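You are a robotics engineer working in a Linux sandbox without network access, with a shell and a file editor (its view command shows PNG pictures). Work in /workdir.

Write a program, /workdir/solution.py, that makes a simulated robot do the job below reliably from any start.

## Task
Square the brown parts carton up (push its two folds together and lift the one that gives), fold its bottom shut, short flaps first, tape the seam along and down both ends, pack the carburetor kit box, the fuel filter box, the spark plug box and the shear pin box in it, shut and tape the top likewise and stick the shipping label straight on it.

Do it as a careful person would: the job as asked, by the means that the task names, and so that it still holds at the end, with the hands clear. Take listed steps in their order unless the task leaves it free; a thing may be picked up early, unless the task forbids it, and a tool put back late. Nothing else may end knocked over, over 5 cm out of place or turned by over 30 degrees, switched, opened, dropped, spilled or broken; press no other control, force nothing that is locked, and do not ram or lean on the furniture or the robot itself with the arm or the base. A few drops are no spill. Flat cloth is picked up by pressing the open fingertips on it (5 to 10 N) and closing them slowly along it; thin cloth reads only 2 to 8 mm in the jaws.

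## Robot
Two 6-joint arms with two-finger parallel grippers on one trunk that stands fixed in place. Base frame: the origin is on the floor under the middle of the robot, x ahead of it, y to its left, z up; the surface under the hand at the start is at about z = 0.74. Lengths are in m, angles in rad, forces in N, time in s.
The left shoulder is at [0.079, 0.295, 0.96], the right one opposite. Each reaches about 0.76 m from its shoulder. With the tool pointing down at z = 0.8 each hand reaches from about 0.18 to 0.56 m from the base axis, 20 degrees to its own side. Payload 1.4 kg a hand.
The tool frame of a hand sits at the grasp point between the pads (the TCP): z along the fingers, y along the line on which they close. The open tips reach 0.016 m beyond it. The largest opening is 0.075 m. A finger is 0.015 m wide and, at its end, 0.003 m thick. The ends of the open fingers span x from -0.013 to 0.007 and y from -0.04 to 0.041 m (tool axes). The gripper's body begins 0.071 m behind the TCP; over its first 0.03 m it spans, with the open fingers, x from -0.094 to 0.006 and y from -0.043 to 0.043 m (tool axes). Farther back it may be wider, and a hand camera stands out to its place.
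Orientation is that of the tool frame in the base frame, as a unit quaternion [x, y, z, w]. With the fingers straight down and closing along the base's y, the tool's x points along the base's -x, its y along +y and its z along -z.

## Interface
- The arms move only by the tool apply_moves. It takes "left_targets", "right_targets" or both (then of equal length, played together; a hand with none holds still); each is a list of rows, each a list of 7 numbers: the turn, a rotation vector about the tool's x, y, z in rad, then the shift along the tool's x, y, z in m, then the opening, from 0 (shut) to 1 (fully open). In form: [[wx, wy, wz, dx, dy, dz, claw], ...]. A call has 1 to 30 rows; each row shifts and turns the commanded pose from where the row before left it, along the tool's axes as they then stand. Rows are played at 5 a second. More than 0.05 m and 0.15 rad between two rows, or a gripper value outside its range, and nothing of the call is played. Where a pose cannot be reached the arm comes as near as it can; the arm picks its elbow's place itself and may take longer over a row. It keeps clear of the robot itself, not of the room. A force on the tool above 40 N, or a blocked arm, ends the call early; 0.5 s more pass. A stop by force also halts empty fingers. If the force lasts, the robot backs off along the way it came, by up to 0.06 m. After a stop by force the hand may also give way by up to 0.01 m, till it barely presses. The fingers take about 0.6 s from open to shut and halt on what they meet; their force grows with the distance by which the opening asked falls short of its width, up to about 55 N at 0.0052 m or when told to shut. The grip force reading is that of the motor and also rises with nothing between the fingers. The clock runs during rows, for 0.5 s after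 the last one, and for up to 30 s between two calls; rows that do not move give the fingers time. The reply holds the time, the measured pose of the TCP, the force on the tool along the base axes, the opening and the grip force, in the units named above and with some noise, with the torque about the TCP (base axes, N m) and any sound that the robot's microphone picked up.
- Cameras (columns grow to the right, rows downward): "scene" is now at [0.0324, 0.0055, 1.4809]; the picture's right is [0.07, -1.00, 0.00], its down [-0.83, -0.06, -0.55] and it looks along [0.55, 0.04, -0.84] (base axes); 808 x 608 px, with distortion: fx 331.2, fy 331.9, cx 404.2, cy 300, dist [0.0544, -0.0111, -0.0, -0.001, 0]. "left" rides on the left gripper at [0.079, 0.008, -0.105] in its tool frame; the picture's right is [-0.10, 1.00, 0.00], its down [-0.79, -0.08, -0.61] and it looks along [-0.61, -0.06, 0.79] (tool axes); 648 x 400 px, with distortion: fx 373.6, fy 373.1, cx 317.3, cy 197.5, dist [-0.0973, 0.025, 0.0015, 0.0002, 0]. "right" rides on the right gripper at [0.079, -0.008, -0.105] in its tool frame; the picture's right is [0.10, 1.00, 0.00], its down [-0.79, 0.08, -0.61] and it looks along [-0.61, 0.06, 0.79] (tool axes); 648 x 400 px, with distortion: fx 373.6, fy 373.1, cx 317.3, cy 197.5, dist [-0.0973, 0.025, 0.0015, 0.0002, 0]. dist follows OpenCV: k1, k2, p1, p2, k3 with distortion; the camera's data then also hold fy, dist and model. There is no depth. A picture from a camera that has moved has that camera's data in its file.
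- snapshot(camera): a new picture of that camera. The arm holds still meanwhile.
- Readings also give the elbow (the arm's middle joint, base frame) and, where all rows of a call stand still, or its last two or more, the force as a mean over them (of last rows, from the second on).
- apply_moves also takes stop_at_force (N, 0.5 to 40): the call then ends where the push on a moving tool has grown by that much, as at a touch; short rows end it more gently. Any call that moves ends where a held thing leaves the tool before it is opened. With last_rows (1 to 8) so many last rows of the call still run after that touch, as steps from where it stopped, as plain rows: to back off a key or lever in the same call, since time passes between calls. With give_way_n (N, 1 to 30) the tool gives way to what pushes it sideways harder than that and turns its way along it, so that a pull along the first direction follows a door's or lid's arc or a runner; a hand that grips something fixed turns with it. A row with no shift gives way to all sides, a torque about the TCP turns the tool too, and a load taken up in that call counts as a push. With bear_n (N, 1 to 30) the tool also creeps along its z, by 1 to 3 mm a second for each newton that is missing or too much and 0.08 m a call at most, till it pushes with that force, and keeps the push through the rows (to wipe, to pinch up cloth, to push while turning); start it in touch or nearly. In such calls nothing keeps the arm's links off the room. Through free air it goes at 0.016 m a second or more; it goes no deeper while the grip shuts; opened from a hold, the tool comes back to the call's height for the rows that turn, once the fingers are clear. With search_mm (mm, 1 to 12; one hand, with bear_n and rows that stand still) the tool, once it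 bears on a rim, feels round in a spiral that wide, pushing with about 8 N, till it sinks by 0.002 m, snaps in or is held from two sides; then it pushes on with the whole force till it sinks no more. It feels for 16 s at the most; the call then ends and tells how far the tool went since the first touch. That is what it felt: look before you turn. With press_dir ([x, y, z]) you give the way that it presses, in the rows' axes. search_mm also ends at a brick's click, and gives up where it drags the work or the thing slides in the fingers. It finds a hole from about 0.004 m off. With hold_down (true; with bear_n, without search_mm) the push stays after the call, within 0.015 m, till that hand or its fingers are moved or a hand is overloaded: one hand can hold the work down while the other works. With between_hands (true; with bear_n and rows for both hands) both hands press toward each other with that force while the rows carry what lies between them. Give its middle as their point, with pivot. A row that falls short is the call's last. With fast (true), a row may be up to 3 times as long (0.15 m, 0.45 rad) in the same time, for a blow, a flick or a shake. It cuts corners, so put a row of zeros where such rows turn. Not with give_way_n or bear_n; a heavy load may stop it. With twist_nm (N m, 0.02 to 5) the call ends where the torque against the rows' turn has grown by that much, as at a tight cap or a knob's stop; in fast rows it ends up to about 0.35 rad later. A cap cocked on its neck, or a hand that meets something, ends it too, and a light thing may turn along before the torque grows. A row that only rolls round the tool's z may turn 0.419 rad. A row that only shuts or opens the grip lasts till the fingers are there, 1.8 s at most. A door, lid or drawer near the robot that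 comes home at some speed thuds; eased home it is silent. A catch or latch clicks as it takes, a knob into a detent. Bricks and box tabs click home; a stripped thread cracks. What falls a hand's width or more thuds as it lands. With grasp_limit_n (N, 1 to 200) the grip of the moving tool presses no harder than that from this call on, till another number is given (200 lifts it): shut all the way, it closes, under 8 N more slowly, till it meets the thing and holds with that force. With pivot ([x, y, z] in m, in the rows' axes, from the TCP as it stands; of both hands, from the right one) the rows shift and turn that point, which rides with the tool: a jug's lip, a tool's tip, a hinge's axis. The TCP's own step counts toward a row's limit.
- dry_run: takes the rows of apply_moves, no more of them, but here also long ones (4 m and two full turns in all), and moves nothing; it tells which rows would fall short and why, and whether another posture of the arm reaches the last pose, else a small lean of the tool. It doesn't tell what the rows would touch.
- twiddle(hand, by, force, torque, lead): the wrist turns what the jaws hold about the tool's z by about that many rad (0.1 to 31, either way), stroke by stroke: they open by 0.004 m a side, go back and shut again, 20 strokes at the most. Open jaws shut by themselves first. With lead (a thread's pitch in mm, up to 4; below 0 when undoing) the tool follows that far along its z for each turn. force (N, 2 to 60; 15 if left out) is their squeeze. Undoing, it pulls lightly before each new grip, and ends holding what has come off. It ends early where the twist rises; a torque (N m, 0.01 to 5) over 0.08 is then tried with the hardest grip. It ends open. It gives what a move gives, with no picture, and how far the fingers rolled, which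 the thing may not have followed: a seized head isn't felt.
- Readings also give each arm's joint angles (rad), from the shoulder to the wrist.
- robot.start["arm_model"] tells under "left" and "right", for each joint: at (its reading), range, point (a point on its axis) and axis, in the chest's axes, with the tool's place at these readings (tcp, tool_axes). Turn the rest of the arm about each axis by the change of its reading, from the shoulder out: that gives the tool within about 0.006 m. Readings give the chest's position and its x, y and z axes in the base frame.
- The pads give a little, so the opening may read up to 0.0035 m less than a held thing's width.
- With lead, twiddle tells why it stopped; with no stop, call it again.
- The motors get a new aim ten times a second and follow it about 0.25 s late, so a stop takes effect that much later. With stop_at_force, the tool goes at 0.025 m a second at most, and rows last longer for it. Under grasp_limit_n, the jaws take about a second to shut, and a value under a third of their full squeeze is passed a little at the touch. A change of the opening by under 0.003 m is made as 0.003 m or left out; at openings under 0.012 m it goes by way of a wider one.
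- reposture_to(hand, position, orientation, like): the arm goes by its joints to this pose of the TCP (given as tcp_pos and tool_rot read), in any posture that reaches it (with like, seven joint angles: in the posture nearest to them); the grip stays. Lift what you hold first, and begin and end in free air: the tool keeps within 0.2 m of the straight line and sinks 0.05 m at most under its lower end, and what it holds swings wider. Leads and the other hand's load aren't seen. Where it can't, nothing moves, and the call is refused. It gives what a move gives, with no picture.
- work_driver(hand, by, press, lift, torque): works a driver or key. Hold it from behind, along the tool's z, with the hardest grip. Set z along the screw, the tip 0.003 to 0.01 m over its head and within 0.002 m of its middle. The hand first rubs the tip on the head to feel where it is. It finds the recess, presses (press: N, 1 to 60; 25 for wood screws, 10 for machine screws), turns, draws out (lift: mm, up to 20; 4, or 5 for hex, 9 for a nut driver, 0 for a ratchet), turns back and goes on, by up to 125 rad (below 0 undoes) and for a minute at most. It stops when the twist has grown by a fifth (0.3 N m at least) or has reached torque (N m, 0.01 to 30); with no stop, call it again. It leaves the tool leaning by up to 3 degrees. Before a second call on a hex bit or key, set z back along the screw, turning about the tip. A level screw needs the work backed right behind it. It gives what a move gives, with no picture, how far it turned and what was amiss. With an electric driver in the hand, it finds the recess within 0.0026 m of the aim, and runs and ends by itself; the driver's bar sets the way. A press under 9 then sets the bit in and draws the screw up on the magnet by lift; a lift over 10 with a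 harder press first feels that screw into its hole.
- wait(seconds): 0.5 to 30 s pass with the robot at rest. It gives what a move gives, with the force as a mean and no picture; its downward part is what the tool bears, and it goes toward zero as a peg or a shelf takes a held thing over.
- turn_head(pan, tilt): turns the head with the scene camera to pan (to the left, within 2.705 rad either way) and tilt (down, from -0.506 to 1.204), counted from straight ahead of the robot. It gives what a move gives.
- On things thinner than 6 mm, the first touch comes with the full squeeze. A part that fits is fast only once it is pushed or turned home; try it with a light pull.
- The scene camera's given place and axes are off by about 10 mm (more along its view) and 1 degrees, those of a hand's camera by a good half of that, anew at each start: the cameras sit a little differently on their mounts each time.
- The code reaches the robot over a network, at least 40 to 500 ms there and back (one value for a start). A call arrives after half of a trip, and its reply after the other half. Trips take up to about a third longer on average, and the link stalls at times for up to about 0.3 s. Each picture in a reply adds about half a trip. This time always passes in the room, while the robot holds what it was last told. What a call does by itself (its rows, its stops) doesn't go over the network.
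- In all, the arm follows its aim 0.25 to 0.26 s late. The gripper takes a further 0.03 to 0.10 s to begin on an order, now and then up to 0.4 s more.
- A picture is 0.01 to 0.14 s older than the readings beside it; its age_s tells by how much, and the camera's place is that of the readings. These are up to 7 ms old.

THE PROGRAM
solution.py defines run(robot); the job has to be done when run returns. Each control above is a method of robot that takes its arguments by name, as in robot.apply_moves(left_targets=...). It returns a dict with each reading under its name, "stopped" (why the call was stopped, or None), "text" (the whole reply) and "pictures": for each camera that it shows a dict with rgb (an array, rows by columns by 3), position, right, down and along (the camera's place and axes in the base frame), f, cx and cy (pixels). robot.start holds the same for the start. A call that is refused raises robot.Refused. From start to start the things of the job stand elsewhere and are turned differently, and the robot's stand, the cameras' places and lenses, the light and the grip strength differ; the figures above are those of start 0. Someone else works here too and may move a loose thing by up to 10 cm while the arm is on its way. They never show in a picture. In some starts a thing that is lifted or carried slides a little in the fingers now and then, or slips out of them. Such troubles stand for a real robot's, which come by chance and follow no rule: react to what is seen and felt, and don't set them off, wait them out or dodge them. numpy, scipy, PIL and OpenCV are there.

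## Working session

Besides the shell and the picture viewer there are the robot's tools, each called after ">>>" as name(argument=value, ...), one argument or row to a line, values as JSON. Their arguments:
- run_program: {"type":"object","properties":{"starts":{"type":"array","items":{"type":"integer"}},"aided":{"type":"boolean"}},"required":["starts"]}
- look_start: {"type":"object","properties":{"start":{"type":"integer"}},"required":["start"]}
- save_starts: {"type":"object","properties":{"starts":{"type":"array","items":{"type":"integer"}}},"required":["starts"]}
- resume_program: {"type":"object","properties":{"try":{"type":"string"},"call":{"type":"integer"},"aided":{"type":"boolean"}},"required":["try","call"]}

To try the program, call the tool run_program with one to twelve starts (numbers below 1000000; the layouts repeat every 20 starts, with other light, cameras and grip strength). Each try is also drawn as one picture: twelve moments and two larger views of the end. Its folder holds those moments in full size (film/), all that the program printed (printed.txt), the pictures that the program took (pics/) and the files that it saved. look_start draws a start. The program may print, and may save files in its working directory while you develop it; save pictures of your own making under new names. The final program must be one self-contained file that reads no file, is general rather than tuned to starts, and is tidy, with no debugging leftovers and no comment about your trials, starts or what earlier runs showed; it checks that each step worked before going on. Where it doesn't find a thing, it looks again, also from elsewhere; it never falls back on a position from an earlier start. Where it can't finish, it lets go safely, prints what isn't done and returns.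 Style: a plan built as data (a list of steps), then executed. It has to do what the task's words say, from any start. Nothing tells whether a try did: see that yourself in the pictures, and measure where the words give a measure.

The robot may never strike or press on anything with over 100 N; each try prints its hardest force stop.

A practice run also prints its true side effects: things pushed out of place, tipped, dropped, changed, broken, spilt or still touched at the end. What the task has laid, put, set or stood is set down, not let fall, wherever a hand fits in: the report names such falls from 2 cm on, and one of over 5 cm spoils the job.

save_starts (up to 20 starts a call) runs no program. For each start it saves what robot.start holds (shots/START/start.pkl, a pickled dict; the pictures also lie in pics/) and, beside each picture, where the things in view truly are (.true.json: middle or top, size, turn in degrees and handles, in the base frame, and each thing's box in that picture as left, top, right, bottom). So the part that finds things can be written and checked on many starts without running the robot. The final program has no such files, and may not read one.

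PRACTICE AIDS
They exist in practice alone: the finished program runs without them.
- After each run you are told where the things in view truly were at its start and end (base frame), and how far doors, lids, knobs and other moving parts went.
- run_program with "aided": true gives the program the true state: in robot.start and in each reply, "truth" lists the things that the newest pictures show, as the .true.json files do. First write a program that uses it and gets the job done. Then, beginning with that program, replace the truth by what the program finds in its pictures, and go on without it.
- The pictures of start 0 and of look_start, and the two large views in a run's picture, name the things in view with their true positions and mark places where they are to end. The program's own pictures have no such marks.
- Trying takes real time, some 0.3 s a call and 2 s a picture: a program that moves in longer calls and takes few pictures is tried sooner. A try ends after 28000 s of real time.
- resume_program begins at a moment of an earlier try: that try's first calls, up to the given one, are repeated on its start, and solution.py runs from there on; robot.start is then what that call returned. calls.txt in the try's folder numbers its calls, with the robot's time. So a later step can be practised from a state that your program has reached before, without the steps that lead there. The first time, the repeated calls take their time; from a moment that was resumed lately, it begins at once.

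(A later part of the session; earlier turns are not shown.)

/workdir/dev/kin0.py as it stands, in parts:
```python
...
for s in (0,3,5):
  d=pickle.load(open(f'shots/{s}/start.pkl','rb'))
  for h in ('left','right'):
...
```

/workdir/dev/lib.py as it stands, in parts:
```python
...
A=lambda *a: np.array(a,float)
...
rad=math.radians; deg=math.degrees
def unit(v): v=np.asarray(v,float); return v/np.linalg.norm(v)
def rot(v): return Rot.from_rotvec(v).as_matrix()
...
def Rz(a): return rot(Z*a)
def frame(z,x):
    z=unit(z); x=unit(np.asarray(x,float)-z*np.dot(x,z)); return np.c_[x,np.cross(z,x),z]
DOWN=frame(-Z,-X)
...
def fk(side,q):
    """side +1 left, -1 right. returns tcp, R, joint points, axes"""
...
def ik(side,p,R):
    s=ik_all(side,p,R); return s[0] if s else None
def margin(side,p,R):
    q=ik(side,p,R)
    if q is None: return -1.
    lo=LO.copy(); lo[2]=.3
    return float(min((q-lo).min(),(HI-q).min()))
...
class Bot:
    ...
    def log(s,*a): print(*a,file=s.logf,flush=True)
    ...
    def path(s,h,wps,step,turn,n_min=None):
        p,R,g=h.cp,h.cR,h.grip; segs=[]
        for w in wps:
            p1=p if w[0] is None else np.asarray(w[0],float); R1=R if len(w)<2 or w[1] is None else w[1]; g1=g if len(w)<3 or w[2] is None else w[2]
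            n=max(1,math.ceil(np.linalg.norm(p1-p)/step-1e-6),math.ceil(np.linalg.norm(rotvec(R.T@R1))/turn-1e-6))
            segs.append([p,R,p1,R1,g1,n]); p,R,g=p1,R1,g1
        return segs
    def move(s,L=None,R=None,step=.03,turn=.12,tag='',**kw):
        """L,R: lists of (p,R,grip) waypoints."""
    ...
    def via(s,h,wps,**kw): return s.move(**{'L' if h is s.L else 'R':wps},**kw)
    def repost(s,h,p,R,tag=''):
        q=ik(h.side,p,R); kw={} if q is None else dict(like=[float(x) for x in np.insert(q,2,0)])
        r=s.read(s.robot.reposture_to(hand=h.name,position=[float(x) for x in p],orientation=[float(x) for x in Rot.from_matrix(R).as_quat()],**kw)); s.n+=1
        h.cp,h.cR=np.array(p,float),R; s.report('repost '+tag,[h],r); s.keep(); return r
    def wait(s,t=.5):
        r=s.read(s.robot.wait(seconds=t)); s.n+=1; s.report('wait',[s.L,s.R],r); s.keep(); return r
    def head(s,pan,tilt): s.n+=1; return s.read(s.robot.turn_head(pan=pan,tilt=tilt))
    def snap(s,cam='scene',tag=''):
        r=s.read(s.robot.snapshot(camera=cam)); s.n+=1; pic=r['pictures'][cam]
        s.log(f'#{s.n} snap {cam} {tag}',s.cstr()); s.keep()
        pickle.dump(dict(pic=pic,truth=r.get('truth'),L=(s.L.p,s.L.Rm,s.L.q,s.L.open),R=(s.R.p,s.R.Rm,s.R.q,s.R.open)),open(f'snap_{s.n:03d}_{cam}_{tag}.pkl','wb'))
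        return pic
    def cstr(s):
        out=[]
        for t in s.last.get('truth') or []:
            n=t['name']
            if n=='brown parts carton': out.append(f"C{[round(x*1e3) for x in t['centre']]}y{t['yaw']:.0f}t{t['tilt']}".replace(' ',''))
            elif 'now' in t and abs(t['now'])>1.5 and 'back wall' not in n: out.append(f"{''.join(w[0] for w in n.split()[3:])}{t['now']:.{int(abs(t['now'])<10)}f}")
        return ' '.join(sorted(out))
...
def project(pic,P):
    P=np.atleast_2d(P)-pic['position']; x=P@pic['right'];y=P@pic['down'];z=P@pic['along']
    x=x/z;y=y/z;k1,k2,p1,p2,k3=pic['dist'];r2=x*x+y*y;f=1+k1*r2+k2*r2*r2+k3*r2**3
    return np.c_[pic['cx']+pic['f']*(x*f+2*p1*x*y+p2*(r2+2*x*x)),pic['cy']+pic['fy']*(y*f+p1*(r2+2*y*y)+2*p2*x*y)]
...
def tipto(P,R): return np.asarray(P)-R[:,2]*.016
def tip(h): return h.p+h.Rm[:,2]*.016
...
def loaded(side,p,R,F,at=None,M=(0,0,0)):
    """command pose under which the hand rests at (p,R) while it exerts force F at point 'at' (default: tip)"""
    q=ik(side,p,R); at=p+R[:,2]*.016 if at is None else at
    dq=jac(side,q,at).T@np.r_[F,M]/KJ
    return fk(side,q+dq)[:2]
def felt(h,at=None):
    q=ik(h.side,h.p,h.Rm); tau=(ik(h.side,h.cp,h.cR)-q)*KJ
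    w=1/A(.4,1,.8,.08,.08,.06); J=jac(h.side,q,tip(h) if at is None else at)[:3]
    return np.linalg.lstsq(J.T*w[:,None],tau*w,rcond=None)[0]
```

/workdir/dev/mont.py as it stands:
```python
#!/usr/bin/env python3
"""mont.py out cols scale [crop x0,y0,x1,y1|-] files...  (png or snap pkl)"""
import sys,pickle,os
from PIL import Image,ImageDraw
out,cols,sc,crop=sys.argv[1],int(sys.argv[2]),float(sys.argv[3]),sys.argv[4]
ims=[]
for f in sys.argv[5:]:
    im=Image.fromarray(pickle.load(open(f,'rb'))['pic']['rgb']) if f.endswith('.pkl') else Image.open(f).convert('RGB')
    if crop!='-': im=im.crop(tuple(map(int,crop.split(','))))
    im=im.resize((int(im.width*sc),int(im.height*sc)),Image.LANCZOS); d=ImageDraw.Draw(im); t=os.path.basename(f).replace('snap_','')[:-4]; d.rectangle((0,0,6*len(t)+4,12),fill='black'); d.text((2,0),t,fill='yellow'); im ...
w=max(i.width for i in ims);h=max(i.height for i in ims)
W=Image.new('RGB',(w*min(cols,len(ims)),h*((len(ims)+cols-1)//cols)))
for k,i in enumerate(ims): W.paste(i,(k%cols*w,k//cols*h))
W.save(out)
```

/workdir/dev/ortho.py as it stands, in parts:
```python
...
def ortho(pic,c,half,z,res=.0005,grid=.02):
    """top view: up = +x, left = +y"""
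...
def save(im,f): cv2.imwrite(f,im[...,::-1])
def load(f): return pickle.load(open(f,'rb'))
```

```bash
cd /workdir; cat $(dev/last)/log.txt
```

```text
#1  R 296,-449,949 e-4,1,-1 F-5,4,-3 o75   | 
0 0 0 0 0.76 left hand would fall short: row 3 (row 3: the arm would meet the robot's body; short by 0.049 m and 0.0 rad; no clear posture reaches the last pose from here)
0 0 0 0 0.82 left hand would fall short: row 3 (row 3: the arm would meet the robot's body; short by 0.05 m and 0.0 rad; no clear posture reaches the last pose from here)
0 0 0 0 0.88 every row is in reach
0 0 90 0.1 0.76 left hand would fall short: row 3 (row 3: the arm would meet the robot's body; short by 0.106 m and 0.0 rad; no clear posture reaches the last pose from here)
0 0 90 0.1 0.82 left hand would fall short: row 3 (row 3: the arm would meet the robot's body; short by 0.099 m and 0.0 rad; no clear posture reaches the last pose from here)
0 0 -90 0.2 0.76 left hand would fall short: row 3 (row 3: the arm would meet the robot's body; short by 0.108 m and 0.0 rad; no clear posture reaches the last pose from here)
0 0 -90 0.2 0.82 left hand would fall short: row 3 (row 3: the arm would meet the robot's body; short by 0.099 m and 0.0 rad; no clear posture reaches the last pose from here)
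0 25 -90 0 0.755 left hand would fall short: row 1, 2, 3 (row 1: joint 6 at its end (1 is at the shoulder); short by 0.027 m and 0.157 rad; no clear posture reaches the last pose from here)
0 25 0 0 0.755 left hand would fall short: row 3 (row 3: the arm would meet the robot's body; short by 0.189 m and 0.0 rad; no clear posture reaches the last pose from here)
0 45 -90 0 0.755 left hand would fall short: row 1, 2, 3 (row 1: joint 6 at its end (1 is at the shoulder); short by 0.023 m and 0.14 rad; no clear posture reaches the last pose from here)
-45 45 -90 0 0.755 left hand would fall short: row 3 (row 3: the arm would meet the robot's body; short by 0.186 m and 0.0 rad; no clear posture reaches the last pose from here)
-45 45 90 0 0.755 left hand would fall short: row 3 (row 3: the arm would meet the robot's body; short by 0.182 m and 0.0 rad; no clear posture reaches the last pose from here)
-45 25 90 0 0.755 left hand would fall short: row 3 (row 3: the arm would meet the robot's body; short by 0.167 m and 0.0 rad; no clear posture reaches the last pose from here)
-90 45 90 0 0.755 left hand would fall short: row 1, 2, 3 (row 1: joint 6 at its end (1 is at the shoulder); short by 0.028 m and 0.332 rad; no clear posture reaches the last pose from here)
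-90 45 -90 0 0.755 left hand would fall short: row 3 (row 3: the arm would meet the robot's body; short by 0.147 m and 0.0 rad; no clear posture reaches the last pose from here)
0 0 -90 0.5 0.76 every row is in reach
#3 snap scene  
```

```bash
cd /workdir; python3 - <<'EOF'
import sys; sys.path.insert(0,'dev')
from ortho import *
import glob
d=load(glob.glob('runs/017_start8/snap*')[0]); pic=d['pic']
im=pic['rgb'].copy()
im=cv2.resize(np.clip((im/255.)**.6*255,0,255).astype(np.uint8),None,fx=2,fy=2)
for z in (.80,.85,.893):
    for P in ([.06,.3,z],[.06,-.3,z]):
        u=project(pic,P)[0]*2; cv2.circle(im,tuple(u.astype(int)),3,(255,0,0),-1); cv2.putText(im,str(z),tuple(u.astype(int)),0,.4,(255,255,0))
for side,k in ((1,'L'),(-1,'R')):
    p,R,P,Ax=fk(side,d[k][2])
    U=(project(pic,np.vstack([P,p]))*2).astype(int)
    for a,b in zip(U,U[1:]): cv2.line(im,tuple(a),tuple(b),(0,255,0),1)
save(im,'pics/a.png'); print(pic['position'])
EOF
```

```text
[0.0153 0.0001 1.466 ]
```

View /workdir/pics/a.png

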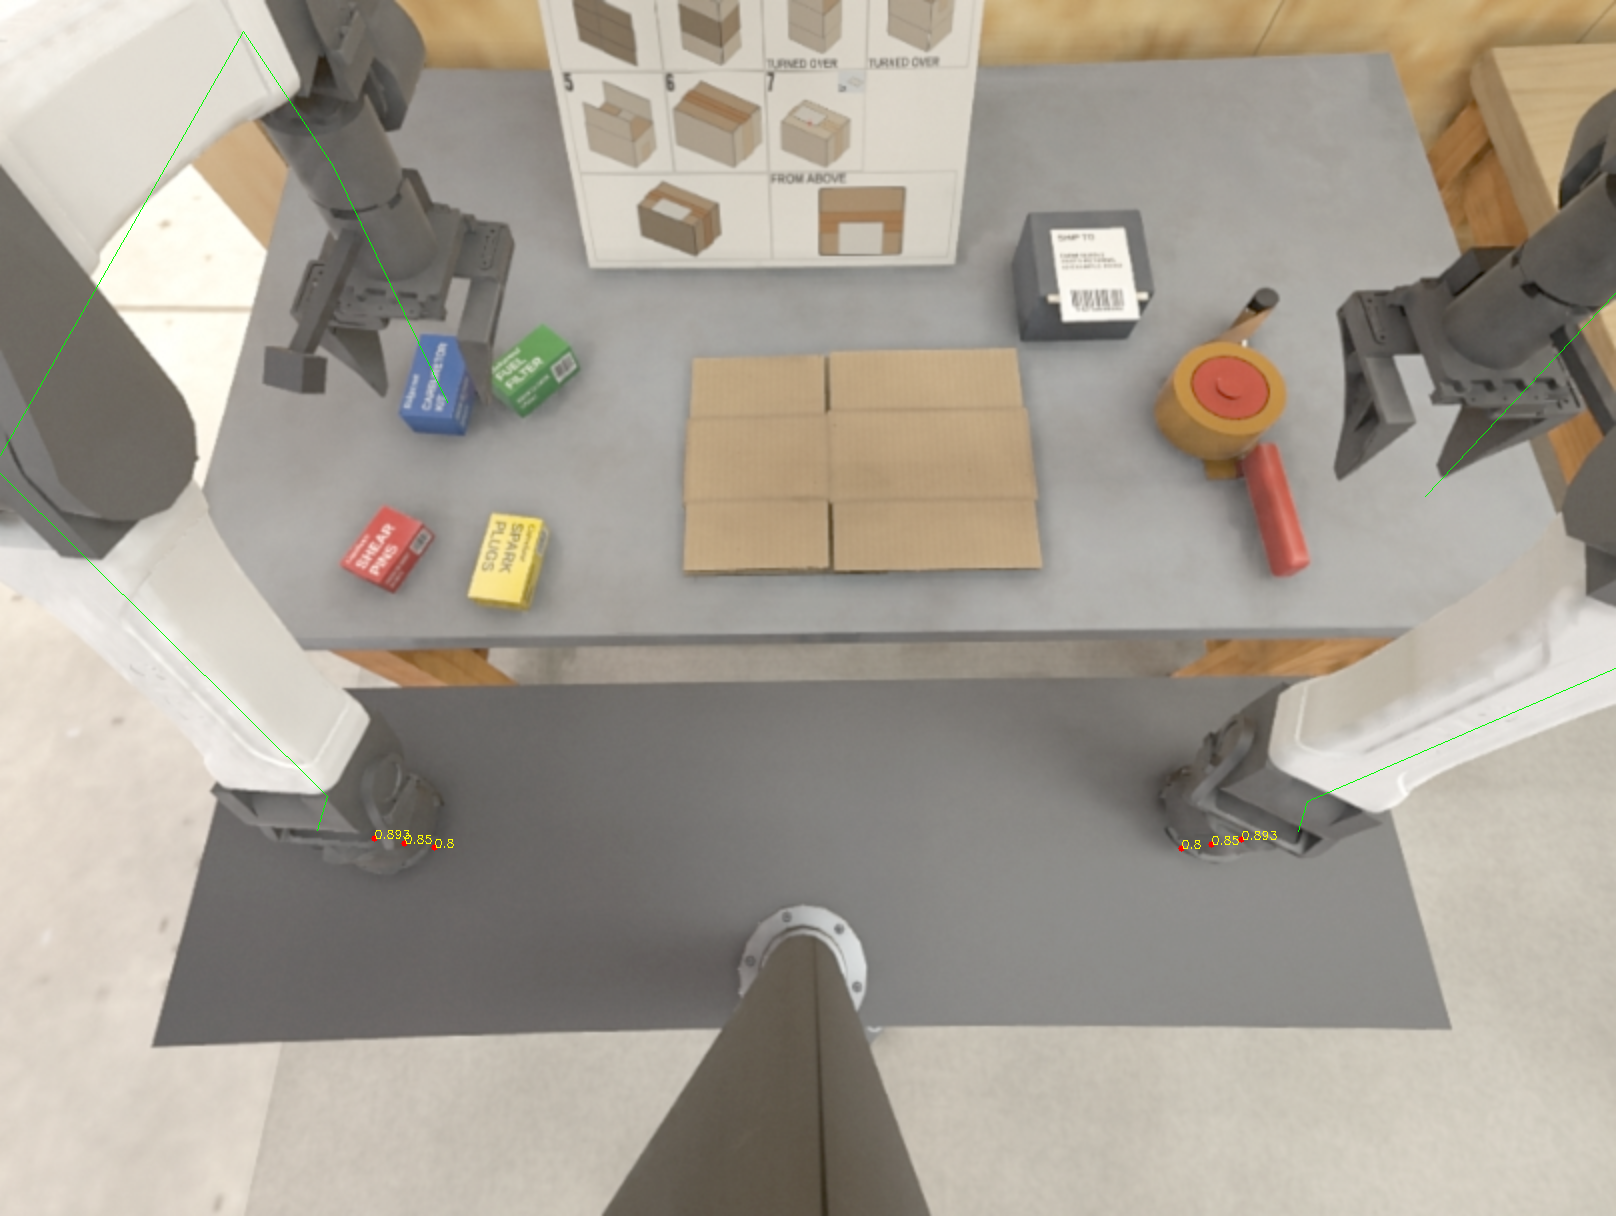

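```bash
cd /workdir
python3 - <<'EOF'
import sys,json,glob; sys.path.insert(0,'dev')
from ortho import *
import pickle
tiles=[]
for s in range(20):
    st=pickle.load(open(f'shots/{s}/start.pkl','rb')); pic=st['pictures']['scene']
    im=ortho(pic,(.47,0),(.4,.65),.74,res=.0033,grid=0).copy()
    T={}
    for f in glob.glob(f'shots/{s}/pics/*.true.json'):
        for t in json.load(open(f))['things']: T[t['name']]=t
    px=lambda P:(int((.65-P[1])/.0033),int((.87-P[0])/.0033))
    for n,t in T.items():
        if 'size' not in t or 'centre' not in t: continue
        c=A(*t['centre']); Rm=Rz(rad(t['yaw'])); sx,sy=t['size'][:2]
        if n=='brown parts carton': pts=[c+Rm@A(u,v,0) for u,v in ((-.105,-.128),(.255,-.128),(.255,.128),(-.105,.128))]
        elif 'gun' in n: pts=[c+Rm@A(u,v,0) for u,v in ((-.06,-.012),(.24,-.05),(.18,.08),(.07,.08),(-.06,.012))]
        else: pts=[c+Rm@A(u*sx/2,v*sy/2,0) for u,v in ((-1,-1),(1,-1),(1,1),(-1,1))]
        cv2.polylines(im,[np.array([px(p) for p in pts])],True,(0,255,255),1)
    cv2.line(im,px((.165,.45)),px((.165,-.45)),(255,0,0),1)
    for x in (.3,.4,.5): cv2.circle(im,px((x,0)),2,(255,0,255),-1)
    cv2.putText(im,str(s),(4,16),0,.6,(255,255,0),2); tiles.append(im)
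save(np.vstack([np.hstack(tiles[i:i+4]) for i in range(0,20,4)]),'pics/a.png')
EOF
```

```text
(no output)
```

View /workdir/pics/a.png

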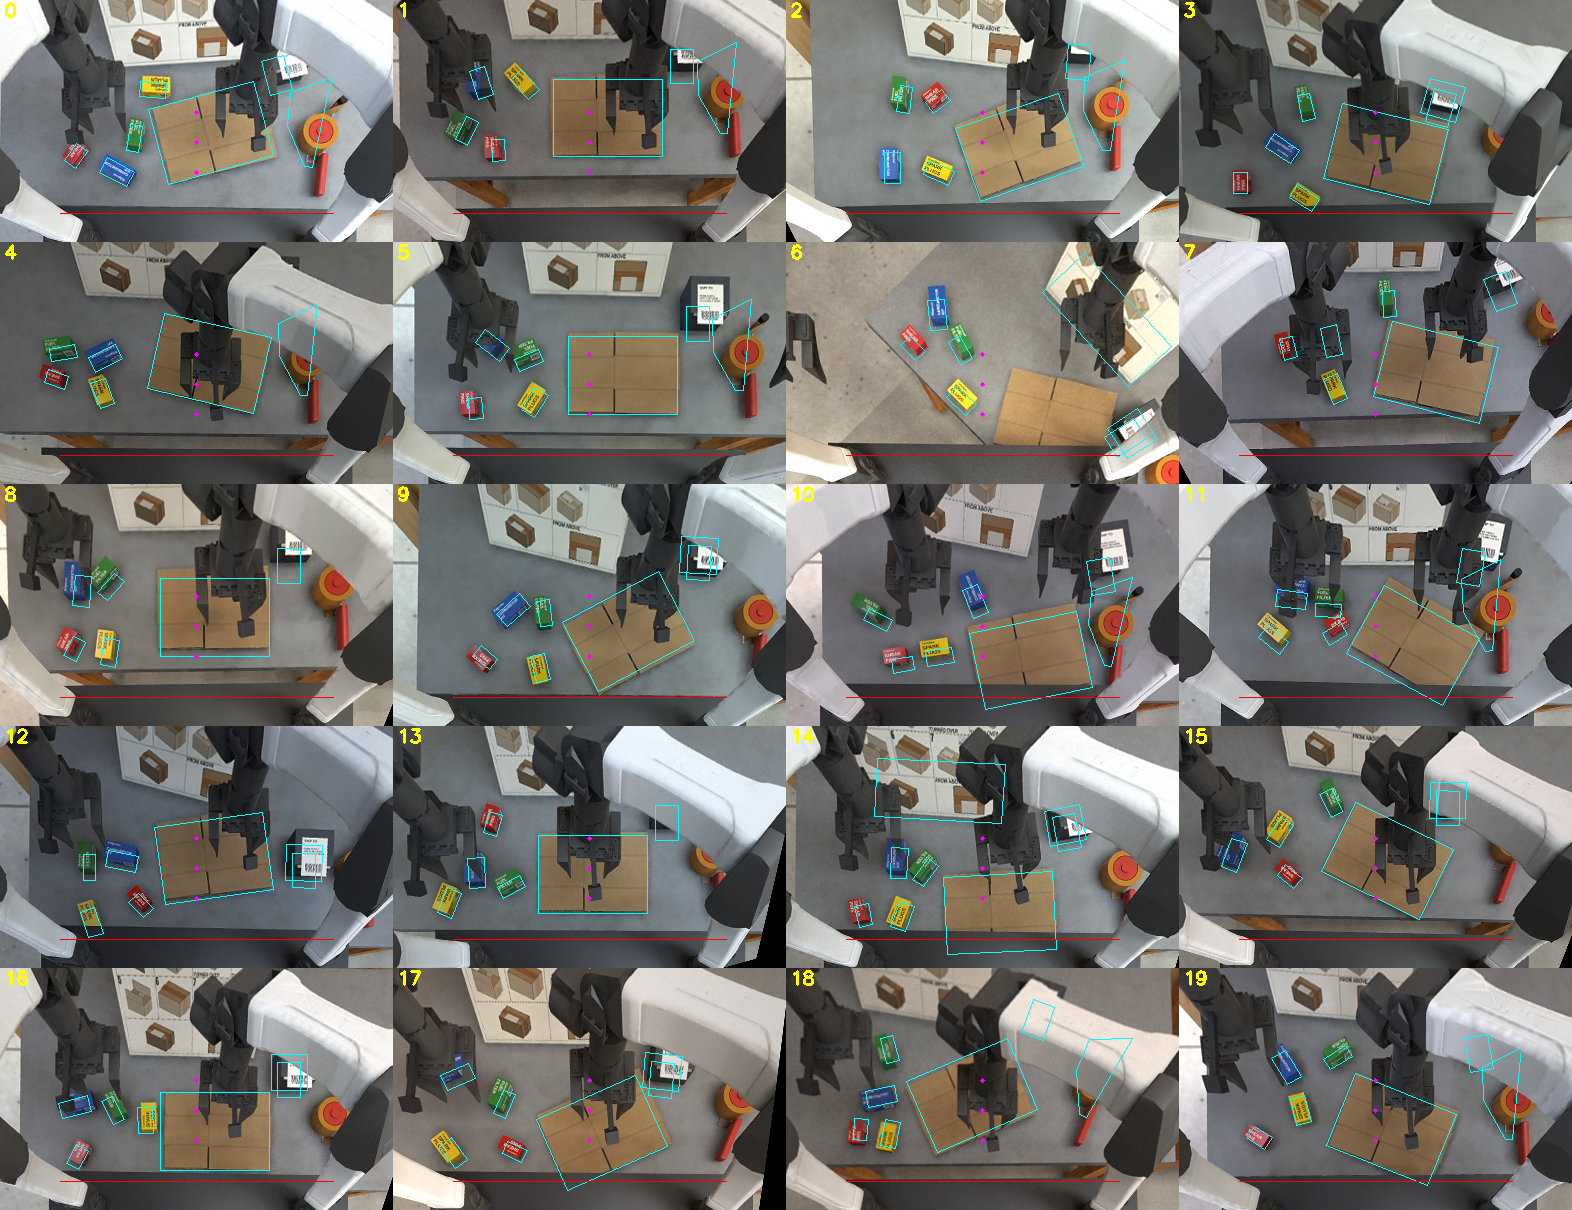

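```bash
cd /workdir
cat >> dev/lib.py <<'EOF'
def aim(head,tilt,x):
    """tool pointing 'tilt' deg from straight down toward heading 'head' deg, tool x as near to x as it can be"""
    h,t=rad(head),rad(tilt)
    return frame(A(math.sin(t)*math.cos(h),math.sin(t)*math.sin(h),-math.cos(t)),x)
def press(h,P,R,F,g=None):
    """waypoint: tip rests at P, pushing with F"""
    return (*loaded(h.side,tipto(P,R),R,np.asarray(F,float)),g)
def at(P,R,g=None): return (tipto(P,R),R,g)
EOF
cat > solution.py <<'EOF'
import sys; sys.path.insert(0,'/workdir/dev')
from lib import *
def run(robot):
    b=Bot(robot); L,R=b.L,b.R
    b.head(0,1.1)
    def cf():
        c=A(*b.truth['carton']['centre']); C=Rz(rad(b.truth['carton']['yaw']+90)); c[2]=.74
        return C,lambda bb,a,z: c+C@A(bb,a,z)
    C,W=cf(); D=DOWN
    b.move(L=[at(W(0,.04,.06),D,0),at(W(0,.04,-.005),D)],R=[at(W(0,-.19,.06),D,0),at(W(0,-.19,0),D)],tag='press')
    b.move(L=[at(W(0,.13,-.005),D)],R=[at(W(0,-.10,0),D)],step=.015,tag='drag')
    b.move(L=[at(W(0,.10,.08),D)],R=[at(W(0,-.13,.08),D)],step=.015,tag='up')
    b.snap('scene')
    C,W=cf()
    RR=C@aim(90,20,-Y); RL=C@aim(0,30,Y)
    b.move(L=[at(W(-.143,-.125,.08),RL),at(W(-.143,-.125,-.008),RL),at(W(-.143,-.125,-.006),RL)],R=[at(W(.025,-.1,.06),RR),at(W(.025,-.1,.005),RR),press(R,W(.025,-.1,.012),RR,(0,0,-24))],tag='down')
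    z0=tip(L)[2]-.74
    b.snap('left')
    def arc(al,Fr,Ft):
        a=rad(al); r=A(-math.cos(a),0,math.sin(a)); t=A(math.sin(a),0,math.cos(a))
        b.via(L,[press(L,W(*(A(-.056,-.125,z0)+.075*r)),RL,C@(Ft*t-Fr*r))],step=.006,tag=f'arc{al}'); b.log('    felt',felt(L).round(1))
    arc(0,7,0)
    for al in (5,10,20,30): arc(al,7,min(4,al*.4))
    b.snap('scene')
    for al in (45,60,75): arc(al,4,4)
    b.snap('scene')
    b.via(L,[at(W(-.08,-.125,.05),RL),at(W(-.14,-.125,.03),RL)],step=.01); b.wait(2)
    b.snap('scene')
EOF
```

```text
(no output)
```

>>> run_program(
  starts=[8],
  aided=true,
)

```text
start 8: the program ran to its end; ended at 20 s after 20 calls; force stops 0; side effects: none; picture: runs/018_start8/film.png
truly, at the start (base frame, m): brown parts carton middle [0.43, 0.015, 0.742], turned -90.0 degrees; carburetor kit box middle [0.516, 0.378, 0.757], turned -5.0 degrees; brown parts carton inside top [0.383, 0.015, 0.818], turned -90.0 degrees; fuel filter box middle [0.53, 0.284, 0.761], turned -42.0 degrees; spark plug box middle [0.313, 0.286, 0.753], turned 172.0 degrees; shear pin box middle [0.327, 0.404, 0.755], turned -26.0 degrees; shipping label middle [0.6, -0.305, 0.815], turned -90.0 degrees; brown parts carton back bottom flap middle [0.339, -0.135, 0.751], turned to 0.0 degrees (shut 90.0, open 0.0); brown parts carton front bottom flap middle [0.339, 0.015, 0.742], turned to 0.0 degrees (shut 90.0, open 0.0); brown parts carton left bottom flap middle [0.343, 0.045, 0.748], turned to 0.0 degrees (shut 90.0, open 0.0); brown parts carton back wall middle [0.43, -0.135, 0.751], turned to 178.0 degrees (shut 90.0, open 0.0); brown parts carton left wall middle [0.43, 0.045, 0.748], turned to 2.0 degrees (shut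 90.0, open 0.0); brown parts carton left top flap middle [0.517, 0.045, 0.748], turned to 0.0 degrees (shut 90.0, open 0.0); brown parts carton back top flap middle [0.521, -0.135, 0.751], turned to 0.0 degrees (shut 90.0, open 0.0); brown parts carton front top flap middle [0.521, 0.015, 0.742], turned to 0.0 degrees (shut 90.0, open 0.0)
truly, at the end (base frame, m): brown parts carton middle [0.43, 0.076, 0.742], turned -90.0 degrees; carburetor kit box middle [0.516, 0.378, 0.757], turned -5.0 degrees; brown parts carton inside top [0.383, 0.075, 0.818], turned -90.0 degrees; fuel filter box middle [0.53, 0.284, 0.761], turned -42.0 degrees; spark plug box middle [0.313, 0.286, 0.753], turned 172.0 degrees; shipping label middle [0.6, -0.305, 0.815], turned -90.0 degrees; brown parts carton back wall middle [0.431, -0.074, 0.751], turned to 178.0 degrees (shut 90.0, open 0.0); brown parts carton left wall middle [0.43, 0.106, 0.748], turned to 2.0 degrees (shut 90.0, open 0.0); brown parts carton left bottom flap middle [0.343, 0.106, 0.748], turned to 0.0 degrees (shut 90.0, open 0.0); brown parts carton front bottom flap middle [0.339, 0.075, 0.742], turned to 0.0 degrees (shut 90.0, open 0.0); brown parts carton back top flap middle [0.522, -0.074, 0.751], turned to 0.0 degrees (shut 90.0, open 0.0); brown parts carton back bottom flap middle [0.339, -0.075, 0.751], turned to 0.0 degrees (shut 90.0, open 0.0); brown parts carton left top flap middle [0.518, 0.106, 0.748], turned to 0.0 degrees (shut 90.0, open 0.0); brown parts carton front top flap middle [0.522, 0.076, 0.742], turned to 0.0 degrees (shut 90.0, open 0.0); label feeder middle [0.626, -0.305, 0.777], turned -90.0 degrees; red tape gun middle [0.439, -0.441, 0.769], turned 2.0 degrees
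truly, parts that move: brown parts carton back bottom flap turns from 90 (shut) to 0 (open) degrees: 0 at the start, 0 to 0 on the way, 0 at the end; brown parts carton front bottom flap turns from 90 (shut) to 0 (open) degrees: 0 at the start, 0 to 0 on the way, 0 at the end; brown parts carton left bottom flap turns from 90 (shut) to 0 (open) degrees: 0 at the start, 0 to 0 on the way, 0 at the end; brown parts carton back wall turns from 90 (shut) to 0 (open) degrees: 178 at the start, 178 to 178 on the way, 178 at the end; brown parts carton left wall turns from 90 (shut) to 0 (open) degrees: 2 at the start, 2 to 2 on the way, 2 at the end; brown parts carton left top flap turns from 90 (shut) to 0 (open) degrees: 0 at the start, 0 to 0 on the way, 0 at the end; brown parts carton back top flap turns from 90 (shut) to 0 (open) degrees: 0 at the start, 0 to 0 on the way, 0 at the end; brown parts carton front top flap turns from 90 (shut) to 0 (open) degrees: 0 at the start, 0 to 0 on the way, 0 at the end
```

```bash
cd /workdir; cut -c1-220 $(dev/last)/log.txt; python3 dev/mont.py pics/a.png 3 0.75 - $(dev/last)/snap_*.pkl
```

```text
#2 press L 434,53,765 e4,-2,14 F0,0,6 o0 R 433,-172,767 e3,3,11 F0,0,5 o0   | C[430,15,742]y-90t0 lw2.0
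#3 drag L 438,125,765 e8,-20,14 F6,-7,5 o0 R 433,-93,768 e3,-8,11 F-6,-4,4 o0   | C[431,75,742]y-90t0 lw2.0
#4 up L 428,117,827 e-2,2,-9 F4,-1,-3 o0 R 426,-117,828 e-4,-2,-8 F2,1,-2 o0   | C[430,76,742]y-90t0 lw2.0
#5 snap scene  C[430,76,742]y-90t0 lw2.0
#6 down L 383,66,828 e104,115,81 F1,-1,-1 o0 R 439,-90,823 e43,-14,130 F-1,-1,0 o0  left hand out of reach, approached as far as the arm can: row 5 (row 5: the arm would meet the other arm; short by 0.012 m and 0.087 rad
#7 snap left  C[430,76,742]y-90t0 lw2.0
#8 arc0 L 383,67,829 e63,116,-13 F4,-3,0 o0  left hand out of reach, approached as far as the arm can: row 1 (row 1: the arm would meet the other arm; short by 0.005 m and 0.052 rad) | C[430,76,742]y-90t0 lw2.0
    felt [0. 0. 0.]
#9 arc5 L 383,67,829 e60,117,-25 F3,-3,-1 o0  left hand out of reach, approached as far as the arm can: row 1 (row 1: the arm would meet the other arm; short by 0.006 m and 0.052 rad) | C[430,76,742]y-90t0 lw2.0
    felt [0. 0. 0.]
#10 arc10 L 383,67,829 e55,118,-37 F4,-3,-1 o0  left hand out of reach, approached as far as the arm can: row 1 (row 1: the arm would meet the other arm; short by 0.006 m and 0.052 rad) | C[430,76,742]y-90t0 lw2.0
    felt [0. 0. 0.]
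#11 arc20 L 383,67,829 e53,117,-45 F3,-3,0 o0  left hand out of reach, approached as far as the arm can: row 1 (row 1: the arm would meet the other arm; short by 0.006 m and 0.052 rad) | C[430,76,742]y-90t0 lw2.0
    felt [0. 0. 0.]
#12 arc30 L 383,67,829 e49,115,-52 F3,-3,-1 o0  left hand out of reach, approached as far as the arm can: row 1 (row 1: the arm would meet the other arm; short by 0.006 m and 0.052 rad) | C[430,76,742]y-90t0 lw2.0
    felt [0. 0. 0.]
#13 snap scene  C[430,76,742]y-90t0 lw2.0
#14 arc45 L 383,67,829 e46,116,-63 F4,-3,-2 o0  left hand out of reach, approached as far as the arm can: row 1 (row 1: the arm would meet the other arm; short by 0.006 m and 0.052 rad) | C[430,76,742]y-90t0 lw2.0
    felt [0. 0. 0.]
#15 arc60 L 383,67,829 e34,115,-68 F2,-2,0 o0  left hand out of reach, approached as far as the arm can: row 1 (row 1: the arm would meet the other arm; short by 0.006 m and 0.052 rad) | C[430,76,742]y-90t0 lw2.0
    felt [0. 0. 0.]
#16 arc75 L 383,67,829 e21,114,-69 F3,-3,0 o0  left hand out of reach, approached as far as the arm can: row 1 (row 1: the arm would meet the other arm; short by 0.006 m and 0.052 rad) | C[430,76,742]y-90t0 lw2.0
    felt [0. 0. 0.]
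#17 snap scene  C[430,76,742]y-90t0 lw2.0
#18  L 383,67,829 e101,116,45 F4,-3,-1 o0  left hand out of reach, approached as far as the arm can: row 1 (row 1: the arm would meet the other arm; short by 0.01 m and 0.087 rad) | C[430,76,742]y-90t0 lw2.0
#19 wait L 383,67,829 e0,0,0 F4,-3,-1 o0 R 438,-90,824 e43,-13,130 F2,1,-1 o0   | C[430,76,742]y-90t0 lw2.0
#20 snap scene  C[430,76,742]y-90t0 lw2.0
```

```bash
cd /workdir; cat > dev/geo.py <<'EOF'
import sys; sys.path.insert(0,'/workdir/dev')
from lib import *
def _line(a,b,r,n): return [(*(A(*a)+(A(*b)-A(*a))*k/max(1,n-1)),r) for k in range(n)]
def hand_balls(o):
    B=[]
    for s in (-1,1):
        for z in (.0145,.008,0,-.01,-.02,-.032,-.045,-.056):
            th=.003+(.016-z)*.33; r=min(th,.024)/2
            x0=np.interp(-z,[-.016,.02,.035,.045,.06],[-.005,-.04,-.06,-.094,-.094])
            n=max(2,int((.006-x0)/max(.006,r*1.5)))
            B+=_line((x0+r,s*(o/2+r),z),(.006-r,s*(o/2+r),z),r,n)
    nf=len(B)
    for y in (-.03,0,.03): B+=_line((-.08,y,-.085),(-.008,y,-.085),.016,4)
    B+=_line((-.044,0,-.11),(-.044,0,-.166),.031,3)
    B+=_line((.01,0,-.1),(.06,0,-.118),.009,4)+[(.079,0,-.115,.016)]
    return np.array(B),nf
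_H={}
def balls(side,p,R,o=0.):
    """spheres (x,y,z,r) of a whole arm, or None; second value: number that belong to the fingers"""
    q=ik(side,p,R)
    if q is None: return None,0
    key=round(o,3)
    if key not in _H: _H[key]=hand_balls(o)
    H,nf=_H[key]; _,_,P,Ax=fk(side,q)
    B=[np.c_[p+H[:,:3]@R.T,H[:,3]]]
    up=side*Ax[4]; f=unit(P[4]-P[3])
    B.append(np.array(_line(P[4]-up*.0,P[4]+up*.055,.032,3)+_line(P[3],P[4]+up*.04,.032,3)))
    n=np.cross(Ax[2],unit(P[3]-P[2]))
    B.append(np.array(_line(P[3],P[2]-n*.055,.036,8)+_line(P[2],P[1],.042,7)+[(*P[0]-Z*.06,.05)]))
    return np.vstack(B),nf
def gap(Ba,Bb): return float((np.linalg.norm(Ba[:,None,:3]-Bb[None,:,:3],axis=2)-Ba[:,None,3]-Bb[None,:,3]).min())
def box_gap(B,c,Rm,half):
    d=np.abs((B[:,:3]-c)@Rm)-half
    return float((np.linalg.norm(np.maximum(d,0),axis=1)+np.minimum(d.max(1),0)-B[:,3]).min())
PLATE=(A(0,0,.835),np.eye(3),A(.16,.44,.015))
def plate_gap(B): return box_gap(B[:-8],*PLATE)
def carton(c,C,al=2,flaps={}):
    """boards as name:(centre,R,half). C columns: b (toward top), a (left), up; c = middle of the front wall's outer face"""
    t=.0037; al=rad(al); u=A(0,-math.cos(al),math.sin(al)); out={}
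    p0=A(0,.105,t); p1=A(0,-.105,t); p2=p1+.15*u; p3=p0+.15*u
    for n,(a,b,h) in dict(front=(p0,p1,.053),right=(p1,p2,.049),back=(p2,p3,.053),left=(p3,p0,.049)).items():
        d=unit(b-a); nrm=np.cross(d,X)*-1; m=(a+b)/2; l=np.linalg.norm(b-a)/2
        out[n]=(m+nrm*t/2,np.c_[X,d,np.cross(X,d)],A(h,l,t/2))
        for e,s in (('b',-1),('t',1)):
            f=rad(flaps.get(n[0]+e,0)); v=s*X*math.cos(f)-nrm*math.sin(f); w=nrm*math.cos(f)+s*X*math.sin(f)
            out[n[0]+e]=(m+s*X*h+v*.0375+w*t/2,np.c_[v,d,np.cross(v,d)],A(.0375,l-.003,t/2))
    return {k:(c+C@m,C@Rm,h) for k,(m,Rm,h) in out.items()}
def check(Lp=None,Rp=None,things={},oL=0,oR=0,show=.012):
    out=[];Bs={}
    for n,side,w,o in (('L',1,Lp,oL),('R',-1,Rp,oR)):
        if w is None: continue
        B,nf=balls(side,w[0],w[1],o)
        if B is None: out.append(n+' UNREACH'); continue
        Bs[n]=B
        s=f'{n} m{margin(side,w[0],w[1]):.2f} pl{plate_gap(B)*1e3:.0f} tb{((B[nf:,2]-B[nf:,3]).min()-.74)*1e3:.0f}'
        for k,bx in things.items():
            g,gf=box_gap(B[nf:],*bx),box_gap(B[:nf],*bx)
            if g<show: s+=f' {k}:{g*1e3:.0f}'
            if gf<show/3: s+=f' {k}(f):{gf*1e3:.0f}'
        out.append(s)
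    if len(Bs)==2: out.append(f"LR{gap(Bs['L'],Bs['R'])*1e3:.0f}")
    return ' | '.join(out)
def draw(Lp=None,Rp=None,things={},oL=0,oR=0,views=((180,89),(200,25),(-90,10)),size=330,span=.8,mid=(.35,0,.88)):
    ims=[]
    for az,el in views:
        e=A(math.cos(rad(az))*math.cos(rad(el)),math.sin(rad(az))*math.cos(rad(el)),math.sin(rad(el))); r=unit(np.cross(Z,e)); u=np.cross(e,r); k=size/span
        px=lambda P:np.c_[size/2+k*((P-mid)@r),size/2-k*((P-mid)@u)].astype(np.int32)
        items=[]
        for side,w,o,col in ((1,Lp,oL,(90,140,255)),(-1,Rp,oR,(255,120,100))):
            if w is None: continue
            B,nf=balls(side,w[0],w[1],o)
            if B is not None: items+=[(b[:3]@e,'c',b,col) for b in B]
        for n,(c,Rm,h) in {**things,'plate':PLATE}.items():
            for ax in range(3):
                i,j=(ax+1)%3,(ax+2)%3; s=np.sign(Rm[:,ax]@e)
                P=np.array([c+Rm[:,ax]*h[ax]*s+Rm[:,i]*h[i]*a+Rm[:,j]*h[j]*b for a,b in((-1,-1),(1,-1),(1,1),(-1,1))])
                sh=.6+.4*abs(Rm[:,ax]@unit(A(.3,.5,.8))); col=(120,120,120) if n=='plate' else (220,170,100)
                items.append((P.mean(0)@e-(1 if n=='plate' and el>30 else 0),'p',P,tuple(int(x*sh) for x in col)))
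        im=np.full((size,size,3),245,np.uint8)
        cv2.polylines(im,[px(np.array([[.2,-.5,.74],[.7,-.5,.74],[.7,.5,.74],[.2,.5,.74]]))],True,(150,150,150))
        for _,t,g,col in sorted(items,key=lambda x:x[0]):
            if t=='c': c=tuple(px(g[None,:3])[0].tolist()); cv2.circle(im,c,max(1,int(g[3]*k)),col,-1); cv2.circle(im,c,max(1,int(g[3]*k)),tuple(int(x*.7) for x in col),1)
            else: cv2.fillPoly(im,[px(g)],col); cv2.polylines(im,[px(g)],True,(60,40,0))
        ims.append(im)
    return np.hstack(ims)
def sheet(rows,f='/workdir/pics/a.png',cols=1):
    while len(rows)%cols: rows=rows+[rows[0]*0]
    cv2.imwrite(f,np.vstack([np.hstack(rows[i:i+cols]) for i in range(0,len(rows),cols)])[...,::-1])
EOF
python3 - <<'EOF'
import sys; sys.path.insert(0,'dev')
from geo import *
for head,tilt,roll,y,z,sh in [(0,0,0,0,.76,49),(0,0,0,0,.82,50),(0,0,0,0,.88,0),(0,0,90,0.1,.76,106),(0,0,90,0.1,.82,99),(0,0,-90,0.2,.76,108),(0,0,-90,.2,.82,99),(0,25,0,0,.755,189),(-45,45,-90,0,.755,186),(-45,45,90,0,.755,182),(-45,25,90,0,.755,167),(-90,45,-90,0,.755,147)]:
    Rm=Rz(rad(head))@rot(Y*rad(-tilt))@DOWN@Rz(rad(roll))
    print(head,tilt,roll,z,check((A(.12+sh/1e3,y,z),Rm)))
import pickle,glob
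for f in glob.glob('runs/018_start8/snap_013*')+glob.glob('runs/016_start8/snap_022*')+glob.glob('runs/012_start8/snap_003*'):
    d=pickle.load(open(f,'rb')); print(f,check(d['L'][:2],d['R'][:2]))
d=pickle.load(open(glob.glob('runs/017_start8/snap*')[0],'rb'))
d2=pickle.load(open(glob.glob('runs/018_start8/snap_013*')[0],'rb'))
ims=[]
for d in (d,d2):
    im=np.clip((d['pic']['rgb']/255.)**.6*255,0,255).astype(np.uint8).copy()
    for side,k in ((1,'L'),(-1,'R')):
        B,nf=balls(side,d[k][0],d[k][1],d[k][3])
        for b in B[nf:]:
            u=project(d['pic'],b[:3])[0]; r=b[3]*d['pic']['f']/((b[:3]-d['pic']['position'])@d['pic']['along'])
            cv2.circle(im,tuple(u.astype(int).tolist()),int(r),(0,255,0),1)
    ims.append(im)
sheet(ims,cols=2)
EOF
```

```text
0 0 0 0.76 L m0.96 pl1 tb89
0 0 0 0.82 L m0.80 pl4 tb110
0 0 0 0.88 L m0.59 pl14 tb110
0 0 90 0.76 L m0.81 pl20 tb89
0 0 90 0.82 L m0.86 pl38 tb110
0 0 -90 0.76 L m0.17 pl22 tb89
0 0 -90 0.82 L m0.15 pl38 tb110
0 25 0 0.755 L m1.08 pl13 tb70
-45 45 -90 0.755 L m0.46 pl17 tb38
-45 45 90 0.755 L m0.51 pl4 tb38
-45 25 90 0.755 L m0.76 pl10 tb63
-90 45 -90 0.755 L m0.70 pl12 tb38
runs/018_start8/snap_013_scene_.pkl L m0.61 pl146 tb110 | R m0.60 pl202 tb110 | LR21
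runs/016_start8/snap_022_scene_.pkl L m0.55 pl74 tb92 | R m0.42 pl198 tb110 | LR12
runs/012_start8/snap_003_scene_.pkl L m0.87 pl180 tb84 | R m0.23 pl6 tb58 | LR173
```

View /workdir/pics/a.png

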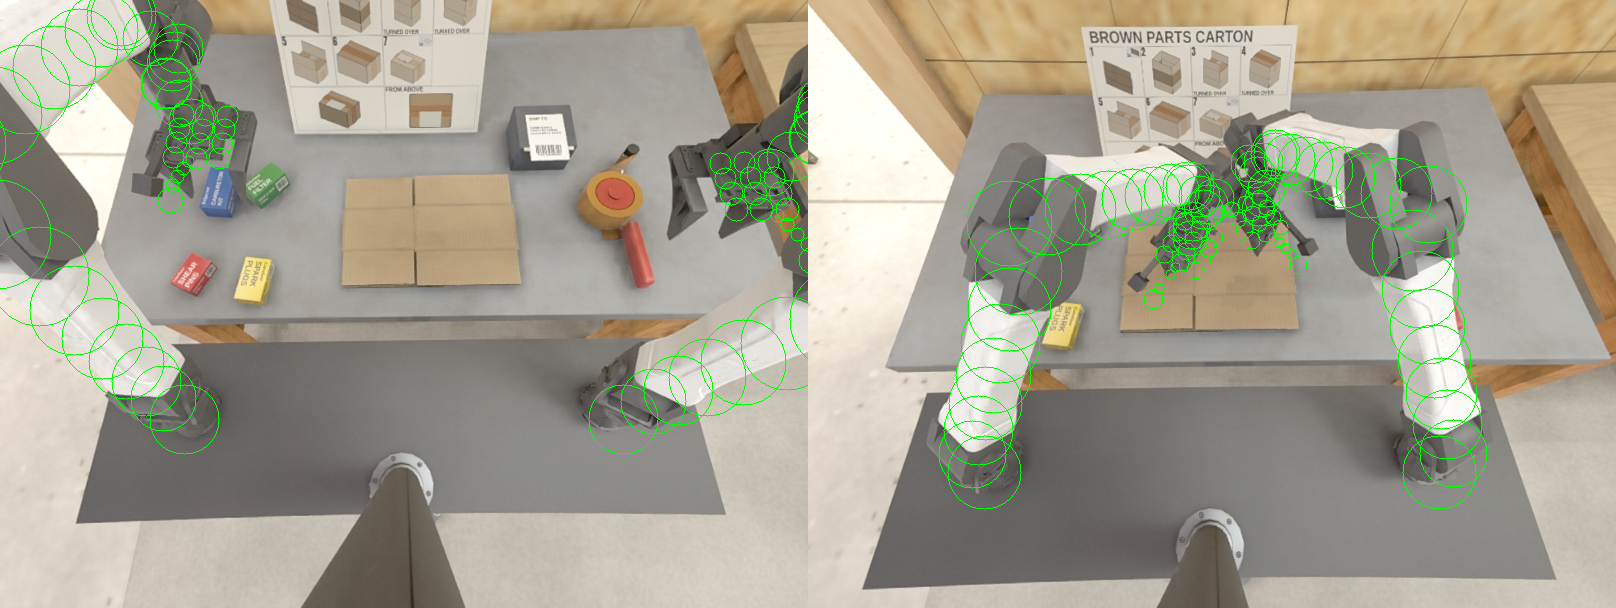

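```bash
cd /workdir; sed -i 's/_line((.01,0,-.1),(.06,0,-.118),.009,4)+\[(.079,0,-.115,.016)\]/_line((.01,0,-.105),(.07,0,-.125),.009,4)+[(.088,0,-.12,.018)]/' dev/geo.py
cat > /tmp/s1.py <<'EOF'
import sys; sys.path.insert(0,'/workdir/dev')
from geo import *
c=A(.425,.075,.74); W=lambda b,a,z:c+A(b,a,z)
res=[]
for lx in (Y,-Y):
  for lh,lt in ((0,30),(-25,33),(-40,38)):
    # closing direction stays in the b-z plane
    z=aim(lh,lt,Y)[:,2]; n=A(math.cos(rad(30)),0,math.sin(rad(30))); x=np.cross(n,z); x*=np.sign(x@lx); RL=frame(z,x)
    Ls=[at(W(-.056-.075*math.cos(a),-.125,.075*math.sin(a)),RL) for a in (0,.6,1.2)]
    m=min(margin(1,w[0],w[1]) for w in Ls)
    if m<.1: print('no',lx,lh,lt,m); continue
    BL=[balls(1,w[0],w[1])[0] for w in Ls]; pl=min(plate_gap(B) for B in BL)
    best=[]
    for pb,pa in ((.03,-.1),(.04,-.2)):
      for h,t in ((0,0),(90,20),(90,35),(135,20),(45,20)):
        for xh in range(-180,180,45):
            RR=aim(h,t,A(math.cos(rad(xh)),math.sin(rad(xh)),0)); w=at(W(pb,pa,.012),RR)
            if margin(-1,w[0],w[1])<.15: continue
            B=balls(-1,w[0],w[1])[0]; best.append((round(min(gap(B,b) for b in BL)*1e3),pb,pa,h,t,xh))
    best.sort(reverse=True); print(lx,lh,lt,'m',round(m,2),'pl',round(pl*1e3),best[:2],[b for b in best if b[2]==-.1][:3])
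EOF
python3 /tmp/s1.py
```

```text
[0. 1. 0.] 0 30 m 0.93 pl 31 [(105, 0.04, -0.2, 90, 35, 90), (94, 0.04, -0.2, 90, 20, 90)] [(66, 0.03, -0.1, 90, 35, -90), (52, 0.03, -0.1, 90, 20, 135), (51, 0.03, -0.1, 90, 20, -90)]
[0. 1. 0.] -25 33 m 1.04 pl 29 [(125, 0.04, -0.2, 90, 35, 90), (122, 0.04, -0.2, 90, 35, -135)] [(67, 0.03, -0.1, 90, 35, -135), (66, 0.03, -0.1, 90, 35, -90), (62, 0.03, -0.1, 90, 20, -90)]
[0. 1. 0.] -40 38 m 0.84 pl 28 [(140, 0.04, -0.2, 135, 20, 90), (134, 0.04, -0.2, 90, 35, -135)] [(80, 0.03, -0.1, 90, 35, -135), (72, 0.03, -0.1, 135, 20, 135), (72, 0.03, -0.1, 90, 35, -90)]
no [-0. -1. -0.] 0 30 -0.5881960348651334
no [-0. -1. -0.] -25 33 -0.42822525403531664
no [-0. -1. -0.] -40 38 -0.33258686897674794
```

```bash
cd /workdir; cat >> dev/lib.py <<'EOF'
def blade(head,tilt,n,xs):
    """tool z by heading and tilt, closing direction as near to n as it can be, x on the side of xs"""
    z=aim(head,tilt,X+.3*Y)[:,2]; x=np.cross(n,z); return frame(z,x*np.sign(x@xs))
def cframe(b):
    t=b.truth['carton']; c=A(*t['centre']); C=Rz(rad(t['yaw']+90)); c[2]=.74
    return C,lambda bb,a,z: c+C@A(bb,a,z)
EOF
cat > solution.py <<'EOF'
import sys; sys.path.insert(0,'/workdir/dev')
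from lib import *
def run(robot):
    b=Bot(robot); L,R=b.L,b.R
    C,W=cframe(b)
    RR=C@aim(90,28,-Y); RL=C@blade(-25,33,A(.866,0,.5),Y)
    b.move(L=[at(W(-.12,.02,.1),RL),at(W(-.12,.02,.1),RL)],R=[at(W(.03,-.13,.1),RR),at(W(.03,-.11,.03),RR)])
    b.move(L=[at(W(-.143,-.125,.06),RL),at(W(-.143,-.125,-.008),RL),at(W(-.143,-.125,-.006),RL)],R=[at(W(.03,-.11,.02),RR),at(W(.03,-.11,.003),RR),press(R,W(.03,-.11,.012),RR,(0,0,-22))],tag='down')
    if 'out of reach' in b.last['text']: return
    z0=tip(L)[2]-.74
    b.snap('left')
    def arc(al,Fr,Ft):
        a=rad(al); r=A(-math.cos(a),0,math.sin(a)); t=A(math.sin(a),0,math.cos(a))
        b.via(L,[press(L,W(*(A(-.056,-.125,z0)+.075*r)),RL,C@(Ft*t-Fr*r))],step=.006,tag=f'arc{al}'); b.log('    felt',felt(L).round(1))
    arc(0,7,0)
    for al in (5,10,20,30): arc(al,7,min(4,al*.4))
    b.snap('scene')
    for al in (45,60,75): arc(al,4,4)
    b.snap('scene')
    b.via(L,[at(W(-.08,-.125,.05),RL),at(W(-.14,-.125,.03),RL)],step=.01); b.wait(2)
    b.snap('scene')
EOF
```

```text
(no output)
```

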